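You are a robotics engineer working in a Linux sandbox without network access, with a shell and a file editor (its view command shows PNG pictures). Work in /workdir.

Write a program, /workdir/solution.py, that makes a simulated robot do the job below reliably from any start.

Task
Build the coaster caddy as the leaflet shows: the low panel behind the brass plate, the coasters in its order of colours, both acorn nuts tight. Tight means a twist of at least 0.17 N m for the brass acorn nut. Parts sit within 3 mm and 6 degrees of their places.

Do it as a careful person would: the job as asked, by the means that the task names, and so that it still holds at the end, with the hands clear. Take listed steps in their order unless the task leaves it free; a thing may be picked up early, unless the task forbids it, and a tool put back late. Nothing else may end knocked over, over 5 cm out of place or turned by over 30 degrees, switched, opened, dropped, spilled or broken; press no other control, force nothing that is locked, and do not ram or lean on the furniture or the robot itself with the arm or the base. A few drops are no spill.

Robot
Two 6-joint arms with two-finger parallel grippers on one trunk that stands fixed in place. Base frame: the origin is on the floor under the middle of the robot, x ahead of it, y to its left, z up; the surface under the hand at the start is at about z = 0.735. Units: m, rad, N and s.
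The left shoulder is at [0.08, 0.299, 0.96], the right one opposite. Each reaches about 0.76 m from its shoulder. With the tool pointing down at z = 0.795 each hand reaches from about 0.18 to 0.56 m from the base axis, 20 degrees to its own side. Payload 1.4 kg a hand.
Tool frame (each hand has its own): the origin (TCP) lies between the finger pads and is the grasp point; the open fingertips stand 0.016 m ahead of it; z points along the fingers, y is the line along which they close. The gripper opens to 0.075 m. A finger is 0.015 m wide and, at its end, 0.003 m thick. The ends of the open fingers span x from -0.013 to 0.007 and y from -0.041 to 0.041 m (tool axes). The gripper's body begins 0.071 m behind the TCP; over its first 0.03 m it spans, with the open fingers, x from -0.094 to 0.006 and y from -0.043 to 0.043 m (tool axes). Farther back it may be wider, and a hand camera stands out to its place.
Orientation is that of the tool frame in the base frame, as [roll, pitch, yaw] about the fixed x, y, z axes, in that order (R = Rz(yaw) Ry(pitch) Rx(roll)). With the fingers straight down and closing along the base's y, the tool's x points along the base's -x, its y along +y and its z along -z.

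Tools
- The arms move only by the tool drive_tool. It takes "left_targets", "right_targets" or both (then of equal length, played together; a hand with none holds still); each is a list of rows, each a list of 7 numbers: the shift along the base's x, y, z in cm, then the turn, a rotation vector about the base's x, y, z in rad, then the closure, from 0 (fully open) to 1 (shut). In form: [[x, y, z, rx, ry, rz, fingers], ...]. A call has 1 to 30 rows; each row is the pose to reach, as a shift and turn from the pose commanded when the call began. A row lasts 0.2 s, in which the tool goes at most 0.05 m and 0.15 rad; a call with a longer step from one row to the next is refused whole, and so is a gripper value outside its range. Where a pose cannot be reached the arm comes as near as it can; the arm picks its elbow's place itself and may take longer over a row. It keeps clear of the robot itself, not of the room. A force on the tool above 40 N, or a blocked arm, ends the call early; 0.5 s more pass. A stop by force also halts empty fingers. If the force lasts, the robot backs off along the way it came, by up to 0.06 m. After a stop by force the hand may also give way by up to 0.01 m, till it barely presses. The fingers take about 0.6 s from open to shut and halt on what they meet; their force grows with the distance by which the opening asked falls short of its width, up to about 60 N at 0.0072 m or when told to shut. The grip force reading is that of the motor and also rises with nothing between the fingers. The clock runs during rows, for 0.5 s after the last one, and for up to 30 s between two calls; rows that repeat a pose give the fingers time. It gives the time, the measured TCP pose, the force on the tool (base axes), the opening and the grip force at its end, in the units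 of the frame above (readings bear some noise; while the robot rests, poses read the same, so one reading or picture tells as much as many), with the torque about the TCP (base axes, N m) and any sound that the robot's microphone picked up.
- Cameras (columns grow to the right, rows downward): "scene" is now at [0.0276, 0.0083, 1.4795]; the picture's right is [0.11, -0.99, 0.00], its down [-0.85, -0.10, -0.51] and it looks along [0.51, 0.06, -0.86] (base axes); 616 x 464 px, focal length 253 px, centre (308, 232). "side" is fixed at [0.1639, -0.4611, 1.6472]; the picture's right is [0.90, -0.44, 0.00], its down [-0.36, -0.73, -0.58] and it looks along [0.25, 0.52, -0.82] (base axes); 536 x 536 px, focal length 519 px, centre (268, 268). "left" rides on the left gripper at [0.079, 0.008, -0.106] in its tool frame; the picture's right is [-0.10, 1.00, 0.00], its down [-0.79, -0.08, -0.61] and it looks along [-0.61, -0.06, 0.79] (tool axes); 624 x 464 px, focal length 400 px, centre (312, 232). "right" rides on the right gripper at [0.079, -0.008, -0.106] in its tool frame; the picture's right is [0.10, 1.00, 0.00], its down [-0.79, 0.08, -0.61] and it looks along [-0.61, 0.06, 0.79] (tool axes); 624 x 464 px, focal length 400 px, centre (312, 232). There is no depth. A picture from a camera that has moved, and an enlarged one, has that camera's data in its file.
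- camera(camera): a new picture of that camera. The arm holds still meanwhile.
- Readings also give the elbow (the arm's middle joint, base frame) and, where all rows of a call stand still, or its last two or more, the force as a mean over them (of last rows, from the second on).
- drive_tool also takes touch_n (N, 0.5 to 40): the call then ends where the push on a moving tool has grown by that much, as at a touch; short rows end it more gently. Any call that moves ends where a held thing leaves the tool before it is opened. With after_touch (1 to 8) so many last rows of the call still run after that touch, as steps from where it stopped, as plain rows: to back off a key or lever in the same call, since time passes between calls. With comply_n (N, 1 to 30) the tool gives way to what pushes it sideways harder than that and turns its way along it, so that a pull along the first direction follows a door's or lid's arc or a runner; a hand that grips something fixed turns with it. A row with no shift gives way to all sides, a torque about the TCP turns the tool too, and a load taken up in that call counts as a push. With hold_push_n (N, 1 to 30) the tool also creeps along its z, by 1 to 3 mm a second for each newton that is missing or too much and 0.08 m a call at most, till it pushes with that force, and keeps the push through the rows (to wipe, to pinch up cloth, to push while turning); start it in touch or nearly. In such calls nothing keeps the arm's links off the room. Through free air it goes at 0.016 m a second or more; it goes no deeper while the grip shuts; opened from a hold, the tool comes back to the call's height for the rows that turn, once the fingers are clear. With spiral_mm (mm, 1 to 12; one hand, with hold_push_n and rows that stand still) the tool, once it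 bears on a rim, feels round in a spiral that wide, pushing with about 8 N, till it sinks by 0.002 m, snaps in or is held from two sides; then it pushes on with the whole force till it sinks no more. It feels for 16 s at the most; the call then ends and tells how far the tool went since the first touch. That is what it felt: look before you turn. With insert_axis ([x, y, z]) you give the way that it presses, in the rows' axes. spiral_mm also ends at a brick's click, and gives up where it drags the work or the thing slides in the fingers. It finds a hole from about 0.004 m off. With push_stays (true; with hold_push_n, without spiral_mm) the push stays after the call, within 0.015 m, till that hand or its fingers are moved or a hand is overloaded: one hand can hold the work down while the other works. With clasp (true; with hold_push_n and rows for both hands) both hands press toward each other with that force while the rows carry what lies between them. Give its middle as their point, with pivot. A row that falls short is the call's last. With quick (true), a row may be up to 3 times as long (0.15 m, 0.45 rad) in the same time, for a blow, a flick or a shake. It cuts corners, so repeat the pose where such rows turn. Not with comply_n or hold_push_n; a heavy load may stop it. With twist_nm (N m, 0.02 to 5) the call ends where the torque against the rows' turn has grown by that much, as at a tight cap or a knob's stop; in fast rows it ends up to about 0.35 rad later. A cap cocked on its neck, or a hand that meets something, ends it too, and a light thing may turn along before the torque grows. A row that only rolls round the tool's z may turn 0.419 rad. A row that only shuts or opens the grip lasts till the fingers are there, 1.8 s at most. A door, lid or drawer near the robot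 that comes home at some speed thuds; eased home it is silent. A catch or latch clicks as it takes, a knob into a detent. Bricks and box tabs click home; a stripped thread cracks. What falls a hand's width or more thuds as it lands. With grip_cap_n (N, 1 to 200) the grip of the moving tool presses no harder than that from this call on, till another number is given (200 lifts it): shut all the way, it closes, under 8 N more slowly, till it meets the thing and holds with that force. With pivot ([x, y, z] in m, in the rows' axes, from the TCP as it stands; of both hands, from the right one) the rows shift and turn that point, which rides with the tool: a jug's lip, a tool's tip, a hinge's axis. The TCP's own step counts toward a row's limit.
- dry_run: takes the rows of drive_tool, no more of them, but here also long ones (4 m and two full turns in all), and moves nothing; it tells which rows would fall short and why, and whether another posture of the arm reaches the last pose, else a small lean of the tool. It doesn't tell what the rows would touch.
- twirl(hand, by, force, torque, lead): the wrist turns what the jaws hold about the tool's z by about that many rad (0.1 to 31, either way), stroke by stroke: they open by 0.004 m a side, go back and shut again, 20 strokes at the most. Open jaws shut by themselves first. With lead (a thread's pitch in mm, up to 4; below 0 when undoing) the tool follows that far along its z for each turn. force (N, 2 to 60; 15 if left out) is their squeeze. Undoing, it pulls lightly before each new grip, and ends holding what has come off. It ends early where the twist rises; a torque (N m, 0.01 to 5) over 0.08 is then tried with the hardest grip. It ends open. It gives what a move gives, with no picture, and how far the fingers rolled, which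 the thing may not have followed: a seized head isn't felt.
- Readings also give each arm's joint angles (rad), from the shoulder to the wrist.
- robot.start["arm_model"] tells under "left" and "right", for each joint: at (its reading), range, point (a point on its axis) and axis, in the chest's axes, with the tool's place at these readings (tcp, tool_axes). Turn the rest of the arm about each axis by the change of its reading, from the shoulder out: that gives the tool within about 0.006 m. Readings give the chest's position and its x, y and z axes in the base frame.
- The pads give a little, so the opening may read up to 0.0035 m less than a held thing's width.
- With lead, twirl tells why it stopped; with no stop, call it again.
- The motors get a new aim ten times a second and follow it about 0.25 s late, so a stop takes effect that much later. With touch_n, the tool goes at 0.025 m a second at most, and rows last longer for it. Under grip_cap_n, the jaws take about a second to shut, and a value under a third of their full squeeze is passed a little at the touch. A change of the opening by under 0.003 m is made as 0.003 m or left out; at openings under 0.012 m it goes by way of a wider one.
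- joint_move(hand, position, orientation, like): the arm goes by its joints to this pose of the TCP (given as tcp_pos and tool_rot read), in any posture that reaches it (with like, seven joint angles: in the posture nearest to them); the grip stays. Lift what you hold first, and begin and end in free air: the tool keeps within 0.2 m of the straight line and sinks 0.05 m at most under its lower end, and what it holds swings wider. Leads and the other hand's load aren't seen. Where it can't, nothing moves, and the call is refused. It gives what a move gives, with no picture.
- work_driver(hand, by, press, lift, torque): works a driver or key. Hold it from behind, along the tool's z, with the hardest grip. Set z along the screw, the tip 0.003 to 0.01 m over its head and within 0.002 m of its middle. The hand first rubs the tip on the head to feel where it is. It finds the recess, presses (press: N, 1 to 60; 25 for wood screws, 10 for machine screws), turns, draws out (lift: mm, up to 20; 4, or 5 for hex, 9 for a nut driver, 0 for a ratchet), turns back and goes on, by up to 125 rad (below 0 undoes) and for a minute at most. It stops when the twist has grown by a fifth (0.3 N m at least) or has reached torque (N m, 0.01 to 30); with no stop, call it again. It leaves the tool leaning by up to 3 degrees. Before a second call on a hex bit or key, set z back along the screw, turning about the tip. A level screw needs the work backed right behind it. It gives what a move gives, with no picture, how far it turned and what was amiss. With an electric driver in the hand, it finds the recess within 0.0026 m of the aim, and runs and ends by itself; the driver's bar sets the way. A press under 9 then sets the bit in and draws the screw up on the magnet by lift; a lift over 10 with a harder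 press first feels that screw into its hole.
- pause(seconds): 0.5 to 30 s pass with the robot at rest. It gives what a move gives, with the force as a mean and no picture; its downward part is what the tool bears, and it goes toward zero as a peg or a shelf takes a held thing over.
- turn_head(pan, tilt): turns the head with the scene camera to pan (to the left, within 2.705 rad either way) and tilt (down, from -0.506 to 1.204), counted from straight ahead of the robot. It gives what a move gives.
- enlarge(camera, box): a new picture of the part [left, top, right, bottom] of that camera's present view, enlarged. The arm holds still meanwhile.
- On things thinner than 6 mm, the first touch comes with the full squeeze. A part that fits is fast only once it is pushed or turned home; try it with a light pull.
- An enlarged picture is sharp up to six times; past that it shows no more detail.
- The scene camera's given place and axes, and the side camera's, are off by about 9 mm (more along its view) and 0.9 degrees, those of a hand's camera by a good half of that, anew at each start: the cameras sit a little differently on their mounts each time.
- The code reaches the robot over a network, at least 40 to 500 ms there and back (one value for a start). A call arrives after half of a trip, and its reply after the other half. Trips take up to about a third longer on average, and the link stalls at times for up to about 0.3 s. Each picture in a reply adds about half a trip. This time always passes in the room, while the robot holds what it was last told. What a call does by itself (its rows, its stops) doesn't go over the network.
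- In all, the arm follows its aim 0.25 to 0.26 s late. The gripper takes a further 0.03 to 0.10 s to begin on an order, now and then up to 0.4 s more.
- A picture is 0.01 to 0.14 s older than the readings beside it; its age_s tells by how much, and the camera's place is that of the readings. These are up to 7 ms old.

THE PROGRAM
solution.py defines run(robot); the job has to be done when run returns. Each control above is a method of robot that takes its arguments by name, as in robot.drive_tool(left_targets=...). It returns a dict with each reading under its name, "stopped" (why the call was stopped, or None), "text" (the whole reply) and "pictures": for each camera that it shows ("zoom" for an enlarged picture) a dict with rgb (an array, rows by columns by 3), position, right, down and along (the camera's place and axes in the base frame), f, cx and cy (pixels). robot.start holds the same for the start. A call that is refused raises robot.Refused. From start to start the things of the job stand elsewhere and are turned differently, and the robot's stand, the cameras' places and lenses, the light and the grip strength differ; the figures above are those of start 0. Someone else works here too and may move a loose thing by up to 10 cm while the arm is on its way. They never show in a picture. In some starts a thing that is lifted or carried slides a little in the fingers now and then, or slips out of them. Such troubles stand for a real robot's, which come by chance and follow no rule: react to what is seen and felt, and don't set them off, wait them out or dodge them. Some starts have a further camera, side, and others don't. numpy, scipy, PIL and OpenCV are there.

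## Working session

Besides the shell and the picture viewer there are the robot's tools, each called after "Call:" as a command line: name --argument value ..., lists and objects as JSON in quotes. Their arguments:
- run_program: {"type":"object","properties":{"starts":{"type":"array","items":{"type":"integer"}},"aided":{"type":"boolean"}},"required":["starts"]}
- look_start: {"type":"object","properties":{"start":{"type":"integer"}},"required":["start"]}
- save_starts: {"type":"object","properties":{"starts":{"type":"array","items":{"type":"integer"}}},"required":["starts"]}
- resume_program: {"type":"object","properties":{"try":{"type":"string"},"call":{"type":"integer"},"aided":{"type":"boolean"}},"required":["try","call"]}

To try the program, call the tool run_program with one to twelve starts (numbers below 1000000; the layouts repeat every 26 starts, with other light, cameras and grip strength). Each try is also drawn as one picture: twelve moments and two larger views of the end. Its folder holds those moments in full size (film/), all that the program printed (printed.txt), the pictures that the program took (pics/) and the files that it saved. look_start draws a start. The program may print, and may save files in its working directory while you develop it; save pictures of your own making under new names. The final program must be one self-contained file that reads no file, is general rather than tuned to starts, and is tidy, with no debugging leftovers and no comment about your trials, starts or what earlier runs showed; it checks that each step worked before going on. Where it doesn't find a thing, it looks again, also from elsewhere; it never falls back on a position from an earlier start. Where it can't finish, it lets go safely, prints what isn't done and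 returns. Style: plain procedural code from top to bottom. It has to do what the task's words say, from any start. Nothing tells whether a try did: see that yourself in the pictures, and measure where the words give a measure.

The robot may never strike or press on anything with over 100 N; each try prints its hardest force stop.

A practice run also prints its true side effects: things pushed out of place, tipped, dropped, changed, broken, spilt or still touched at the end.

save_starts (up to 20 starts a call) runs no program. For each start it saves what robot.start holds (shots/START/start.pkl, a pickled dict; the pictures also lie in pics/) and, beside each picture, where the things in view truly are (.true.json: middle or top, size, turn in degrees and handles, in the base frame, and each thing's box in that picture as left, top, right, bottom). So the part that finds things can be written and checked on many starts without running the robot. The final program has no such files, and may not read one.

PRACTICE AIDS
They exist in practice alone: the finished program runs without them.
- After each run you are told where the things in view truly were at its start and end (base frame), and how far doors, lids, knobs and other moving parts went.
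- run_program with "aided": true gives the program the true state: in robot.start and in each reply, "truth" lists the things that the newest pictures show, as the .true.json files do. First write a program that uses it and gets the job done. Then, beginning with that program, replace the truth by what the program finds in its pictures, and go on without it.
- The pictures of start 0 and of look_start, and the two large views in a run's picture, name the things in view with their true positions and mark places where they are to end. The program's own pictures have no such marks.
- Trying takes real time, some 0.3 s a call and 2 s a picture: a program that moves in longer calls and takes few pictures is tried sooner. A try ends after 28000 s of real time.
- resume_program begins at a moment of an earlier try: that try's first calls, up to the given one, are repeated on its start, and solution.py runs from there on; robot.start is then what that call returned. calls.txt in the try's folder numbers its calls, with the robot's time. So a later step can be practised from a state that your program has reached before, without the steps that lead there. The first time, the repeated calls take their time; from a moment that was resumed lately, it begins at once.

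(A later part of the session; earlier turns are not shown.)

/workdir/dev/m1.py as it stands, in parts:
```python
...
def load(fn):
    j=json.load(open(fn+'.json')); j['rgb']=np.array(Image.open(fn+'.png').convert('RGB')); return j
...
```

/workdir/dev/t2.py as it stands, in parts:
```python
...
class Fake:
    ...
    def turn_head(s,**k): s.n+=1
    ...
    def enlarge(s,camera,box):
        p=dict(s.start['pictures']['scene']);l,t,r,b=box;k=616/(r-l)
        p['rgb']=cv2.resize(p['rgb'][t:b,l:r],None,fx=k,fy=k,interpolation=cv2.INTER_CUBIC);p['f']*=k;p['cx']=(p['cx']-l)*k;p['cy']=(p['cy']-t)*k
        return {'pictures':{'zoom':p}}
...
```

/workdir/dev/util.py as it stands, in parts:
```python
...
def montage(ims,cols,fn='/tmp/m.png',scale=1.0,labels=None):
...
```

```bash
cd /workdir; ls runs runs/008_start2; cat runs/008_start2/trace.txt | cut -c1-260 | tail -90; ls start0/pics; cat dev/t4.py dev/t5.py dev/util.py dev/show.py
```

```text
runs:
003_start1
004_start1
005_start1
006_start1
007_start2
008_start2

runs/008_start2:
calls.txt
film
film.png
log.pkl
o_0036_hand_left.jpg
o_0036_hand_right.jpg
o_0040_hand_left.jpg
o_0040_hand_right.jpg
o_0043_hover_right.jpg
o_0050_high_left.jpg
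o_0050_high_right.jpg
o_0053_al_left.jpg
o_0053_al_right.jpg
o_0056_al_left.jpg
o_0056_al_right.jpg
o_0059_al_left.jpg
o_0059_al_right.jpg
o_0069_press_left.jpg
o_0069_press_right.jpg
o_0072_side_left.jpg
o_0074_side_left.jpg
o_0076_side_left.jpg
o_0078_side_left.jpg
o_0080_side_left.jpg
pics
printed.txt
solution.py
state_0032_cal.pkl
state_0059_hover.pkl
state_0080_end.pkl
trace.txt
[20] right True innov [-9.19  6.2  -1.77  0.93 -1.57 -1.65] sig [23.28 22.09 17.67  3.08  4.2   3.69]
  #21 t74.8 drive_tool {'r': 13} {} F[-0.6, 0.6, -0.3] M[-0.03, 0.0, -0.03] gap 0.075 0.1  
[22] right True innov [-1.94  0.82 -0.26 -0.3  -0.46 -0.06] sig [3.86 3.46 2.28 0.72 0.79 0.33]
  #23 t86.5 drive_tool {'r': 12} {} F[1.2, 0.1, 1.3] M[0.01, 0.01, -0.01] gap 0.075 0.1  
[24] right True innov [ 0.22  0.33 -1.28  0.05  0.37  0.  ] sig [1.25 1.64 2.14 0.31 0.2  0.19]
  #25 t94.9 drive_tool {'r': 30} {} F[0.8, 1.2, 0.0] M[-0.03, 0.02, -0.01] gap 0.075 0.0  
  #26 t96.1 drive_tool {'r': 1} {} F[1.9, -0.4, 1.0] M[0.02, -0.01, 0.02] gap 0.075 0.1  
[27] right True innov [ 0.73  0.03  0.36  0.06 -0.03  0.07] sig [0.73 0.9  0.46 0.16 0.17 0.13]
  #28 t100.3 drive_tool {'r': 11} {} F[-2.3, -0.9, -0.2] M[-0.02, -0.01, 0.02] gap 0.075 0.1  
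[29] right True innov [ 0.42  0.27 -0.37  0.    0.14 -0.03] sig [0.67 0.7  0.46 0.14 0.15 0.13]
  #30 t105.5 drive_tool {'r': 14} {} F[2.6, 0.4, -1.3] M[0.02, -0.03, 0.01] gap 0.075 0.1  
[31] right True innov [ 0.24 -1.01  0.41  0.12  0.14 -0.08] sig [1.22 0.64 1.2  0.14 0.21 0.14]
[31] [0.14 0.11 0.11 0.07 0.09 0.09]
  #32 t111.4 drive_tool {'r': 18} {} F[-0.1, 0.8, -0.9] M[-0.02, -0.01, -0.02] gap 0.075 0.1  
  #33 t117.5 drive_tool {'r': 25} {} F[0.8, 0.3, -0.1] M[-0.03, 0.0, 0.0] gap 0.0204 0.1  
  #34 t123.2 drive_tool {'l': 23} {} F[-1.6, 1.6, -0.5] M[0.0, 0.01, 0.0] gap 0.075 0.1  
[36] hand share {'board': (209, 0.91), 'base': (699, 0.9), 'right end': (16, 0.81)} innov [-0.6   0.36 -0.51 -0.2   0.01  0.06] [ 0.15 -0.27 -0.22  0.06  0.   -0.03] grip [0. 0. 0. 0. 0. 0.] base [-0.16  0.   -0.    0.    0.    0.06]
  #37 t129.6 drive_tool {'r': 16} {} F[-0.1, 0.5, -0.2] M[0.04, 0.01, -0.03] gap 0.0204 0.1  
  #38 t133.3 drive_tool {'l': 13} {} F[0.1, 0.5, -0.8] M[-0.01, 0.02, -0.04] gap 0.075 0.1  
[40] hand share {'board': (230, 0.81), 'base': (572, 0.91), 'right end': (11, 1.0)} innov [-0.22  0.38 -0.3  -0.05 -0.06  0.02] [ 0.05 -0.4  -0.34  0.08 -0.04 -0.18] grip [0. 0. 0. 0. 0. 0.] base [-0.15 -0.04 -0.   -0.    0.   -0.01]
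  #41 t141.7 drive_tool {'l': 25} {} F[0.9, -0.7, -1.0] M[-0.01, -0.03, 0.03] gap 0.075 0.1  
  #42 t148.0 drive_tool {'r': 24} {} F[0.0, -0.3, 0.5] M[-0.02, 0.04, 0.02] gap 0.0305 0.0  
[42] travel True
[43] hover share {'board': (36, 0.92), 'right end': (35, 0.86)} innov [0. 0. 0. 0. 0. 0.] [-0.46  0.19  0.1  -0.07 -0.04  0.16] grip [0. 0. 0. 0. 0. 0.] base [-0.15 -0.04 -0.   -0.    0.   -0.01]
[43] [-0.65 -0.2  -0.07 -0.02  0.22 -0.23]
  #44 t151.6 drive_tool {'r': 8} {} F[0.0, 0.5, 2.4] M[0.0, 0.02, 0.01] gap 0.0305 0.1  
[44] err [-0.9   1.08 -0.98  0.1   0.23 -0.1 ]
  #45 t153.2 drive_tool {'r': 2} {} F[-1.1, -0.7, 2.4] M[0.01, 0.2, 0.01] gap 0.0157 52.0  
[45] gap 15.7
  #46 t157.9 drive_tool {'r': 18} {} F[0.0, -0.3, -1.0] M[0.02, -0.01, -0.03] gap 0.0157 52.0  
  #47 t160.8 drive_tool {'r': 9} {} F[-2.8, -1.9, -2.7] M[0.02, -0.02, 0.0] gap 0.0157 52.0  
[47] travel True
[47] vp 2 0.155029296875 [[ -0.38   0.87   0.32 -78.93]
 [  0.66   0.5   -0.56  54.52]
 [ -0.64   0.    -0.77 265.78]
 [  0.     0.     0.     1.  ]]
  #48 t167.6 drive_tool {'l': 28} {} F[-3.0, 2.0, -1.5] M[-0.02, -0.01, -0.02] gap 0.075 0.1  
[48] travel True
[50] high share {'board': (141, 0.99), 'base': (58, 0.9), 'right end': (147, 0.82)} innov [-0.34 -0.03 -0.46 -0.03 -0.07 -0.01] [ 0.19  0.09  0.02 -0.    0.05 -0.08] grip [ 0.38 -0.03  1.35  0.01 -0.39 -0.36] base [ 0.13  0.25 -0.   -0.    0.   -0.04]
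  #51 t171.3 drive_tool {'r': 4} {} F[0.7, 1.1, 0.4] M[0.0, 0.0, 0.03] gap 0.0157 52.0  
[51] pred [-3.84 -1.04  0.77 -0.35  0.61  0.18]
[53] al share {'board': (151, 1.0), 'base': (55, 0.89), 'right end': (143, 0.8)} innov [ 0.22  0.04 -0.1  -0.02  0.03 -0.03] [-0.02 -0.33  0.16  0.03  0.03  0.11] grip [ 0.21 -0.12  1.44  0.06 -0.35 -0.2 ] base [ 0.3   0.36 -0.   -0.    0.   -0.12]
[53] seen [-3.66 -1.26  0.69 -0.24  0.68 -0.08]
  #54 t174.5 drive_tool {'r': 2} {} F[-2.3, -0.4, -1.4] M[-0.02, -0.03, -0.01] gap 0.0157 52.3  
[54] pred [-2.35 -0.63  2.22 -0.24  0.69 -0.08]
[56] al share {'board': (152, 0.99), 'base': (56, 0.86), 'right end': (143, 0.81)} innov [ 0.04 -0.05 -0.04  0.   -0.01 -0.  ] [-0.22 -0.14 -0.18  0.   -0.02  0.02] grip [ 0.41 -0.11  1.18  0.06 -0.36 -0.27] base [ 0.4   0.52 -0.   -0.    0.   -0.22]
[56] seen [-2.55 -0.82  2.59 -0.27  0.67 -0.04]
  #57 t177.8 drive_tool {'r': 2} {} F[-0.1, -0.7, -0.7] M[0.05, 0.03, 0.01] gap 0.0157 51.7  
[57] pred [-2.49 -0.78  2.56 -0.27  0.66 -0.03]
[59] al share {'board': (152, 1.0), 'base': (56, 0.88), 'right end': (142, 0.79)} innov [ 0.01 -0.11 -0.    0.01 -0.01 -0.  ] [-0.05 -0.1  -0.02  0.01  0.01  0.  ] grip [ 0.41 -0.09  1.23  0.05 -0.35 -0.28] base [ 0.49  0.58 -0.   -0.    0.   -0.3 ]
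[59] seen [-2.49 -0.86  2.56 -0.28  0.69 -0.03]
  #60 t181.4 drive_tool {'r': 2} {} F[-1.2, 0.0, -2.3] M[0.01, -0.01, 0.03] gap 0.0157 52.2  
  #61 t182.8 drive_tool {'r': 2} {} F[0.4, -0.7, -0.1] M[-0.01, 0.02, 0.01] gap 0.0157 52.1  
[61] press 1 [-2.76 -0.86 -1.6 ] [ 0.4 -0.7 -0.1]
  #62 t184.1 drive_tool {'r': 2} {} F[0.0, 0.9, 2.1] M[-0.05, 0.1, 0.01] gap 0.0157 51.6  
[62] press 2 [-2.26 -0.66 -2.4 ] [0.  0.9 2.1]
  #63 t185.5 drive_tool {'r': 2} {} F[-0.1, -0.9, 3.8] M[-0.04, 0.17, -0.02] gap 0.0157 51.5  
[63] press 3 [-2.36 -0.66 -2.6 ] [-0.1 -0.9  3.8]
  #64 t186.9 drive_tool {'r': 2} {} F[0.4, 0.5, 4.7] M[-0.02, 0.22, -0.01] gap 0.0157 51.9  
[64] press 4 [-2.46 -0.66 -2.9 ] [0.4 0.5 4.7]
  #65 t188.2 drive_tool {'r': 2} {} F[-1.6, -0.6, 5.1] M[-0.06, 0.26, -0.04] gap 0.0157 52.1  
[65] press 5 [-2.06 -0.86 -3.2 ] [-1.6 -0.6  5.1]
  #66 t189.6 drive_tool {'r': 2} {} F[-0.7, 0.7, 8.8] M[-0.08, 0.29, -0.02] gap 0.0157 51.6  
[66] press 6 [-2.26 -1.16 -3.4 ] [-0.7  0.7  8.8]
  #67 t190.9 drive_tool {'r': 2} {} F[-1.6, 0.1, 8.8] M[-0.09, 0.33, -0.04] gap 0.0157 52.1  
[67] press 8 [-2.36 -1.26 -3.7 ] [-1.6  0.1  8.8]
[69] press share {'board': (144, 0.99), 'base': (52, 0.9), 'right end': (133, 0.83)} innov [-0.06 -0.3  -0.09  0.04  0.    0.02] [-0.76  0.18 -0.03 -0.02 -0.16  0.02] grip [-0.03 -0.25  0.17  0.2  -0.3  -0.15] base [ 0.63  0.65 -0.   -0.    0.   -0.3 ]
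[69] seen [-2.58  1.86 -0.13 -0.21  0.15 -0.2 ]
  #70 t196.7 pause {} {'seconds': 3} F[-1.6, 0.2, 7.0] M[-0.07, 0.29, -0.02] gap 0.0157 51.6  
[70] pause [-1.96 -1.26 -3.7 ] [-1.6  0.2  7. ]
  #71 t198.1 drive_tool {'r': 2} {} F[-1.8, -1.2, 6.3] M[-0.09, 0.24, -0.04] gap 0.0157 51.7  
[71] side -1 [-1.86 -1.56 -3.8 ] [-1.8 -1.2  6.3]
[72] side share {'board': (116, 0.98), 'base': (52, 0.9), 'right end': (107, 0.87)} innov [-0.05  0.06 -0.08 -0.05 -0.01  0.02] [ 0.    0.05 -0.01 -0.01 -0.   -0.  ] grip [-0.11 -0.19  0.24  0.14 -0.36 -0.25] base [ 0.85  0.71 -0.   -0.    0.   -0.28]
[72] seen [-1.91  1.74 -0.23 -0.28  0.05 -0.13]
  #73 t200.5 drive_tool {'r': 2} {} F[-1.9, -0.8, 7.6] M[-0.14, 0.31, -0.02] gap 0.0157 52.2  
[73] side -2 [-1.46 -2.56 -3.6 ] [-1.9 -0.8  7.6]
[74] side share {'board': (116, 0.98), 'base': (52, 0.9), 'right end': (108, 0.83)} innov [-0.   -0.11 -0.01 -0.01 -0.    0.02] [ 0.01  0.02 -0.   -0.    0.   -0.  ] grip [ 0.04 -0.17  0.27  0.15 -0.33 -0.29] base [ 1.02  0.74 -0.   -0.    0.   -0.31]
[74] seen [-1.75  1.66 -0.26 -0.28 -0.12 -0.09]
  #75 t202.8 drive_tool {'r': 2} {} F[-1.9, 0.3, 10.3] M[-0.1, 0.4, -0.04] gap 0.0157 52.2  
[75] side -3 [-1.16 -3.06 -3.7 ] [-1.9  0.3 10.3]
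[76] side share {'board': (115, 1.0), 'base': (52, 0.88), 'right end': (108, 0.86)} innov [-0.   -0.12 -0.   -0.    0.    0.01] [ 0.01  0.14 -0.03 -0.02 -0.   -0.  ] grip [ 0.08 -0.03  0.21  0.03 -0.27 -0.26] base [ 1.21  0.8  -0.   -0.    0.   -0.33]
[76] seen [-1.43  1.54 -0.34 -0.16 -0.2   0.02]
  #77 t205.3 drive_tool {'r': 2} {} F[-2.8, 0.0, 11.3] M[-0.08, 0.39, -0.01] gap 0.0157 52.0  
[77] side -4 [-1.26 -3.56 -3.6 ] [-2.8  0.  11.3]
[78] side share {'board': (116, 0.99), 'base': (52, 0.88), 'right end': (108, 0.87)} innov [-0.01 -0.09  0.02 -0.    0.    0.01] [ 0.    0.1  -0.02 -0.02 -0.   -0.  ] grip [ 0.01  0.07  0.32 -0.1  -0.24 -0.28] base [ 1.3   0.76 -0.   -0.    0.01 -0.36]
[78] seen [-1.17  1.48 -0.34  0.08 -0.35  0.08]
  #79 t207.7 drive_tool {'r': 2} {} F[-2.1, 0.6, 7.9] M[-0.05, 0.31, -0.01] gap 0.0157 52.1  
[79] side -5 [-1.06 -3.86 -3.8 ] [-2.1  0.6  7.9]
[80] side share {'board': (116, 1.0), 'base': (52, 0.81), 'right end': (107, 0.82)} innov [ 0.02 -0.09  0.02 -0.   -0.    0.  ] [-0.    0.05 -0.02 -0.01 -0.   -0.  ] grip [-0.1   0.12  0.14 -0.15 -0.29 -0.34] base [ 1.46  0.81 -0.   -0.    0.01 -0.36]
[80] seen [-0.92  1.5  -0.33  0.19 -0.4   0.15]
000_left.json
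000_left.png
000_right.json
000_right.png
000_scene.json
000_scene.png
000_side.json
000_side.png
import pickle,time,sys
from sol import *
np.set_printoptions(precision=2,suppress=True,linewidth=200)
st=pickle.load(open('/workdir/shots/2/start.pkl','rb'))
def desc(p):
    if not p: return 'NONE'
    p=p[0];g=p.grip;z=g[:3,2];y=g[:3,1]
    yaw=np.degrees(np.arctan2(-y[0],y[1]));pit=np.degrees(np.arctan2(z@[np.cos(np.radians(yaw)),np.sin(np.radians(yaw)),0],-z[2]))
    return f"{p.arm.name[0]} at {g[:3,3].round()} yaw {yaw:.0f} pitch {pit:.0f} goalyaw {np.degrees(np.arctan2(p.goal[1,0],p.goal[0,0])):.0f} cost {p.cost:.2f} room {p.room:.1f}"
for bx,by in[(450,57),(500,7),(500,-43),(500,-93),(500,-143)][::int(sys.argv[1])]:
    cell=new_cell(Record(start=st));cell.body.pose=upright(-bx,-by,-744)
    for a in cell.arms: a.stand=cell.body.pose@a.shoulder
    K=cell.things;print('board',bx,by)
    def do(n,g,rise,sym=True,start=None):
        t=time.time();p=plan_moves(cell,K[n],K[n].pose,[g,g@upright(yaw=180)] if sym else [g],rise);print('  ',n,desc(p),'%.1fs'%(time.time()-t));K[n].pose=g
    do('right end',upright(0,-ROD_Y,10),170,False)
    s0=K['left end'].pose
    print('   direct',desc(plan_moves(cell,K['left end'],s0,[upright(0,ROD_Y,10,180)],170)))
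    do('left end',upright(-105,20,0,90),60,False)
    do('left end',upright(0,ROD_Y,10,180),170,False)
    do('tall panel',upright(50.6,0,10),90);do('low panel',upright(-50.6,0,10),90)
    for n,y in[('first black',-13),('second black',13),('first green',-39),('second green',39),('first burgundy',-65),('second burgundy',65)]: do(n+' coaster',upright(0,y,10),100)
    do('handle',upright(0,0,135),45)
import pickle,time,sys
import sol
from sol import *
np.set_printoptions(precision=2,suppress=True,linewidth=200)
st=pickle.load(open('/workdir/shots/2/start.pkl','rb'))
for bx,by in[(500,7),(500,-43),(500,-93),(500,-143)]:
    cell=new_cell(Record(start=st));cell.body.pose=upright(-bx,-by,-744)
    for a in cell.arms: a.stand=cell.body.pose@a.shoulder
    K=cell.things;print('board',bx,by)
    K['right end'].pose=upright(0,-ROD_Y,10);K['left end'].pose=upright(0,ROD_Y,10,180);th=K['tall panel']
    things=[t for t in K.values() if t is not th];H=hand_spheres(16);out=[]
    for arm in cell.arms:
      for yaw in(-90,90):
       for pitch in range(-60,81,5):
        for y in range(-75,76,15):
         for z in(58,45):
          g=tool_pose((0,y,z),yaw,pitch);goal=upright(50.6,0,10)@g
          j=joints_for(arm,raised(goal,71))
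          if j is None: continue
          h=[hh for hh in(0,10,20,30,40,50,71) if joints_for(arm,raised(goal,hh)) is not None and room_to_things(arm_spheres(arm,joints_for(arm,raised(goal,hh)),H),things)>2]
          if not h: continue
          pk=[]
          for t in(0,180):
            p=th.pose@upright(yaw=t)@g;jp=joints_for(arm,p)
            if jp is not None and joints_for(arm,raised(p,100)) is not None: pk.append(round(room_to_things(arm_spheres(arm,jp,H),things),1))
          out.append((h[0],-round(joint_room(j),3),arm.name,yaw,pitch,y,z,pk))
    for a in('left','right'):
        for hh in(0,10,20,30,40):
            o=sorted(x for x in out if x[2]==a and x[0]==hh)
            for x in o[:2]: print('  ',x)
import pickle,numpy as np,cv2
from PIL import Image
def pics(run):
    L=pickle.load(open(f'/workdir/runs/{run}/log.pkl','rb'))
    return [dict(l[2],cam=l[1]['camera']) for l in L if l[0]=='pic']
def montage(ims,cols,fn='/tmp/m.png',scale=1.0,labels=None):
    ims=[np.ascontiguousarray(cv2.resize(i,None,fx=scale,fy=scale,interpolation=cv2.INTER_AREA if scale<1 else cv2.INTER_CUBIC) if scale!=1 else i.copy()) for i in ims]
    h=max(i.shape[0] for i in ims);w=max(i.shape[1] for i in ims)
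    rows=(len(ims)+cols-1)//cols
    W=np.zeros((rows*h,cols*w,3),np.uint8)
    for k,i in enumerate(ims):
        cv2.putText(i,str(labels[k] if labels is not None else k),(3,16),0,0.55,(255,0,255),2)
        W[k//cols*h:k//cols*h+i.shape[0],k%cols*w:k%cols*w+i.shape[1]]=i
    Image.fromarray(W).save(fn)
import numpy as np,cv2,sol
def overlay(view,things,used=None,z=1,gamma=.7,lines=False):
    used=used or [t for t in things if len(t.shape.middle)]
    e=sol.expected_edges(view,things,used)
    im=cv2.resize((255*(view.image/255.)**gamma).astype(np.uint8),None,fx=z,fy=z,interpolation=cv2.INTER_CUBIC)
    if not len(e.point): return im
    off,w=sol.find_edges(view,e,np.full(len(e.point),3.))
    f=lambda p:tuple(int(x) for x in ((p+.5)*z-.5)*16)
    for i in range(len(off)):
        if e.line[i] and not lines: continue
        col=(255,0,0) if w[i]==0 else ((0,255,0) if abs(off[i])<.8 else (255,255,0))
        cv2.line(im,f(e.pixel[i]-e.along[i]*.6),f(e.pixel[i]+e.along[i]*.6),col,1,cv2.LINE_AA,4)
    return im
```

View /workdir/start0/pics/000_side.png

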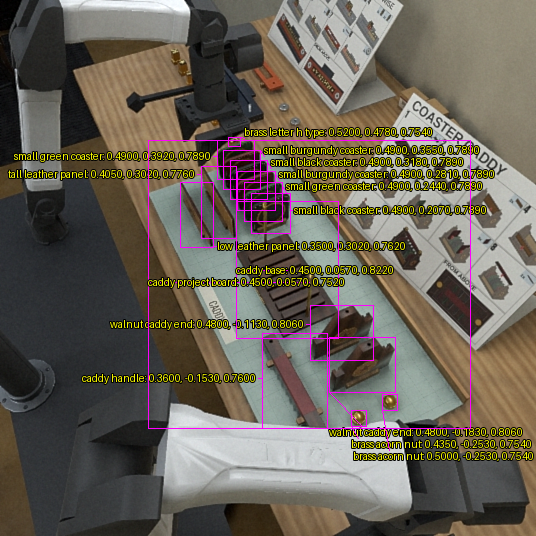

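View /workdir/start0/pics/000_scene.png

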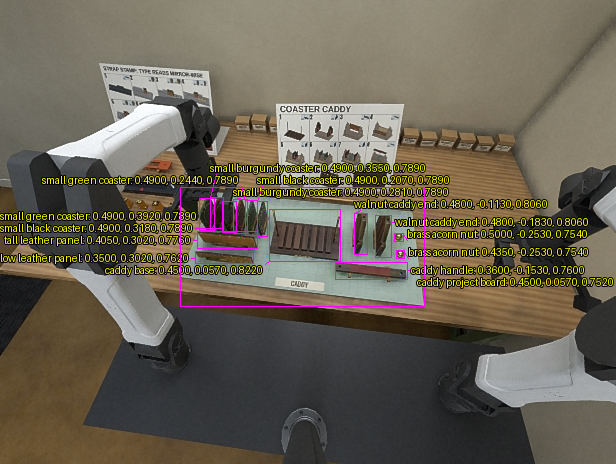

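```bash
cd /workdir; ls runs/003_start1/pics runs/004_start1/pics | head -50; ls shots/3 shots/3/pics; cat > /tmp/leaf.py <<'E'
import numpy as np
def run(robot):
    import cv2
    robot.joint_move if False else None
    r=robot.turn_head(pan=0,tilt=0.75)
    p=robot.enlarge(camera="scene",box=[215,130,415,270])["pictures"]["zoom"]
E
python3 - <<'E'
import pickle,json,glob,numpy as np,cv2
ims=[]
for s in range(26):
    st=pickle.load(open(f'/workdir/shots/{s}/start.pkl','rb'))
    p=st['pictures']['scene']
    tj=glob.glob(f'/workdir/shots/{s}/pics/*scene*.true.json')[0]
    T=json.load(open(tj))
    if s==0: print(str(T)[:600])
    things=T if isinstance(T,list) else T.get('things',T)
    b=[t for t in things if 'project board' in t['name']][0]
    c=np.array(b.get('middle',b.get('top')))
    # rectify leaflet plane approx
    P=np.array([[c[0]+x,c[1]+y,z] for x,y,z in[(0.40,0.28,1.0),(0.40,-0.28,1.0),(0.25,-0.28,0.735),(0.25,0.28,0.735)]])
    R=np.array([p['right'],p['down'],p['along']]);q=(P-np.array(p['position']))@R.T
    uv=q[:,:2]/q[:,2:]*p['f']+[p['cx'],p['cy']]
    H=cv2.getPerspectiveTransform(uv.astype(np.float32),np.float32([[0,0],[380,0],[380,210],[0,210]]))
    ims.append(cv2.warpPerspective(np.asarray(p['rgb']),H,(380,210),flags=cv2.INTER_CUBIC))
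import sys;sys.path.insert(0,'/workdir/dev')
from util import montage
montage(ims,5)
E
```

```text
runs/003_start1/pics:
000_left.json
000_left.png
000_right.json
000_right.png
000_scene.json
000_scene.png
000_side.json
000_side.png
001_zoom.json
001_zoom.png
002_zoom.json
002_zoom.png
003_zoom.json
003_zoom.png
004_zoom.json
004_zoom.png
005_zoom.json
005_zoom.png
006_zoom.json
006_zoom.png
007_zoom.json
007_zoom.png
008_zoom.json
008_zoom.png
009_side.json
009_side.png

runs/004_start1/pics:
000_left.json
000_left.png
000_right.json
000_right.png
000_scene.json
000_scene.png
000_side.json
000_side.png
002_right.json
002_right.png
034_right.json
034_right.png
037_right.json
037_right.png
039_right.json
039_right.png
041_right.json
041_right.png
044_right.json
044_right.png
046_right.json
shots/3:
pics
start.pkl

shots/3/pics:
000_left.json
000_left.png
000_left.true.json
000_right.json
000_right.png
000_right.true.json
000_scene.json
000_scene.png
000_scene.true.json
000_side.json
000_side.png
000_side.true.json
{'time_s': 0.0, 'things': [{'name': 'walnut caddy end', 'centre': [0.48, -0.113, 0.806], 'size': [0.016, 0.12, 0.125], 'yaw': 90.0, 'tilt': 0, 'foot_top_z': [0.744, 0.869], 'box': [354, 213, 367, 254]}, {'name': 'walnut caddy end', 'centre': [0.48, -0.183, 0.806], 'size': [0.016, 0.12, 0.125], 'yaw': 90.0, 'tilt': 0, 'foot_top_z': [0.744, 0.869], 'box': [375, 215, 391, 257]}, {'name': 'tall leather panel', 'centre': [0.405, 0.302, 0.776], 'size': [0.179, 0.006, 0.064], 'yaw': -90.0, 'tilt': 0, 'foot_top_z': [0.744, 0.808], 'box': [197, 231, 257, 248]}, {'name': 'low leather panel', 'centre': [Traceback (most recent call last):
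  File "<stdin>", line 13, in <module>
IndexError: too many indices for array: array is 0-dimensional, but 1 were indexed
```

```bash
cd /workdir; python3 - <<'E'
import pickle,json,glob,numpy as np,cv2
ims=[]
for s in range(26):
    st=pickle.load(open(f'/workdir/shots/{s}/start.pkl','rb'))
    p=st['pictures']['scene']
    tj=glob.glob(f'/workdir/shots/{s}/pics/*scene*.true.json')[0]
    things=json.load(open(tj))['things']
    b=[t for t in things if 'project board' in t['name']][0]
    c=np.array(b['centre'])
    P=np.array([[c[0]+x,c[1]+y,z] for x,y,z in[(0.40,0.28,1.05),(0.40,-0.28,1.05),(0.25,-0.28,0.735),(0.25,0.28,0.735)]])
    R=np.array([p['right'],p['down'],p['along']]);q=(P-np.array(p['position']))@R.T
    uv=q[:,:2]/q[:,2:]*p['f']+[p['cx'],p['cy']]
    H=cv2.getPerspectiveTransform(uv.astype(np.float32),np.float32([[0,0],[380,0],[380,210],[0,210]]))
    ims.append(cv2.warpPerspective(np.asarray(p['rgb']),H,(380,210),flags=cv2.INTER_CUBIC))
import sys;sys.path.insert(0,'/workdir/dev')
from util import montage
montage(ims,5)
E
```

```text
Traceback (most recent call last):
  File "<stdin>", line 8, in <module>
IndexError: list index out of range
```

View /tmp/m.png

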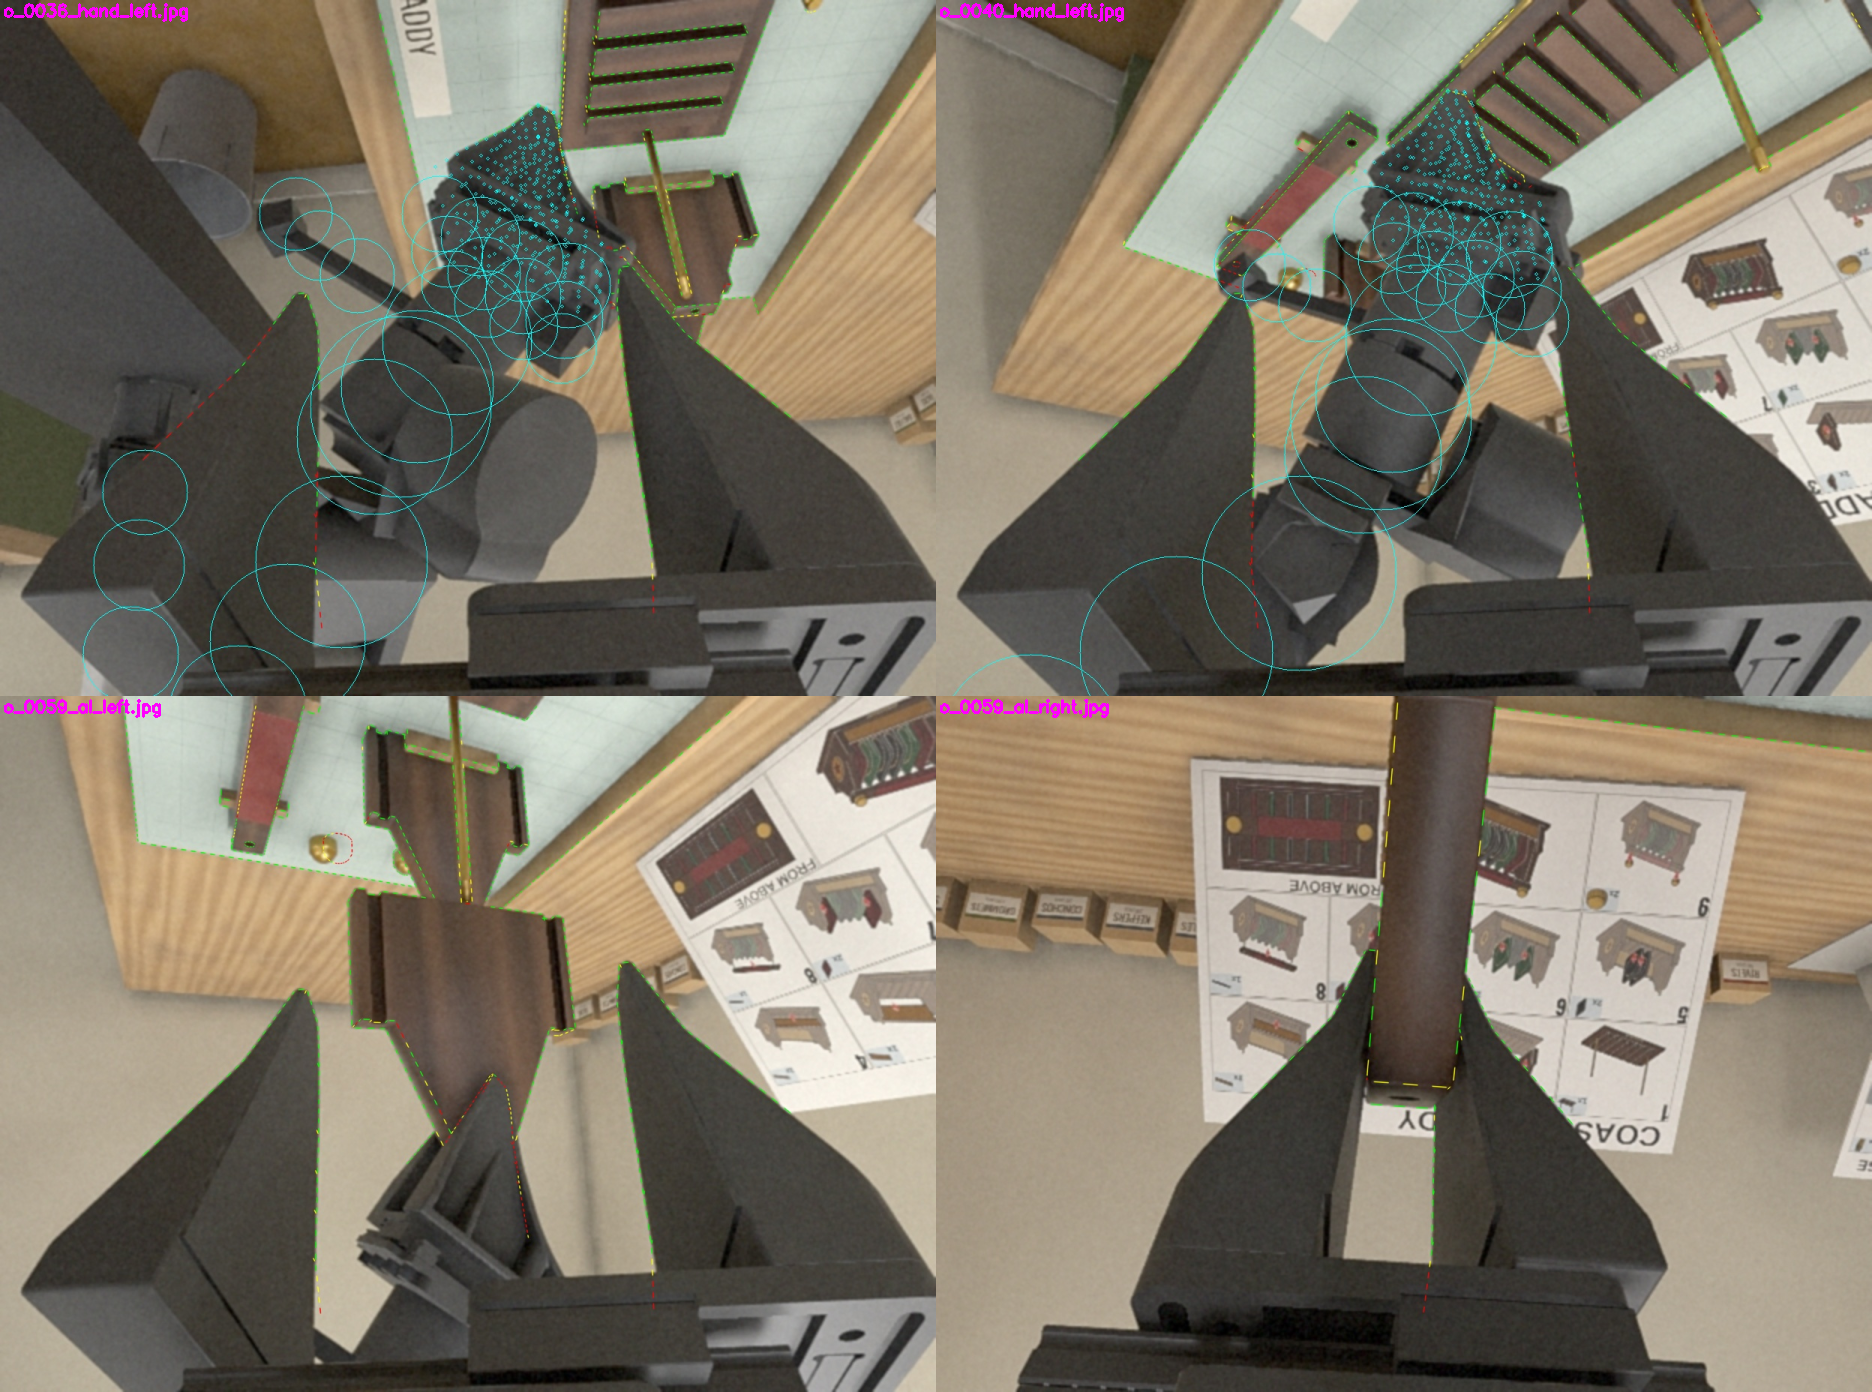

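View /workdir/runs/003_start1/pics/001_zoom.png

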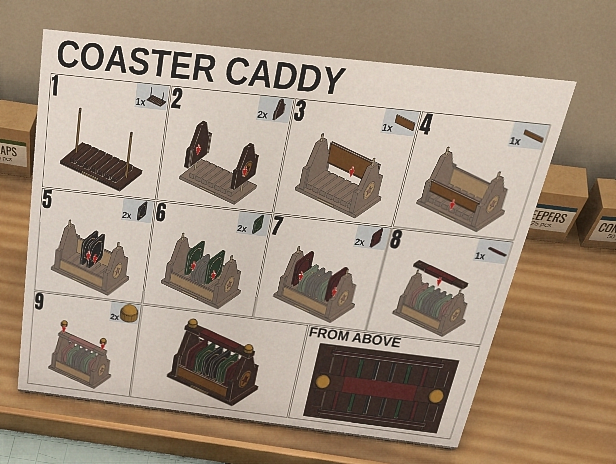

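```bash
cd /workdir; python3 - <<'E'
import pickle,json,glob,numpy as np,cv2
ims=[];lab=[]
org={0:(450,57),1:(450,57),9:(450,57),20:(450,57),17:(500,7),4:(500,-93),12:(500,-93),15:(500,-93),25:(500,-93),24:(500,-143)}
for s in range(26):
    st=pickle.load(open(f'/workdir/shots/{s}/start.pkl','rb'))
    c=np.array(org.get(s,(500,-43)))/1000
    best=None
    for cam in('side','scene'):
        if cam not in st['pictures']: continue
        p=st['pictures'][cam]
        P=np.array([[c[0]+x,c[1]+y,z] for x,y,z in[(0.42,0.24,0.97),(0.42,-0.24,0.97),(0.28,-0.24,0.735),(0.28,0.24,0.735)]])
        R=np.array([p['right'],p['down'],p['along']]);q=(P-np.array(p['position']))@R.T
        uv=q[:,:2]/q[:,2:]*p['f']+[p['cx'],p['cy']]
        H=cv2.getPerspectiveTransform(uv.astype(np.float32),np.float32([[0,0],[380,0],[380,230],[0,230]]))
        im=cv2.warpPerspective(np.asarray(p['rgb']),H,(380,230),flags=cv2.INTER_CUBIC)
        if best is None or im.mean()>best.mean()+15: best=im
    ims.append(best);lab.append(s)
import sys;sys.path.insert(0,'/workdir/dev')
from util import montage
montage(ims,5,labels=lab)
E
```

```text
(no output)
```

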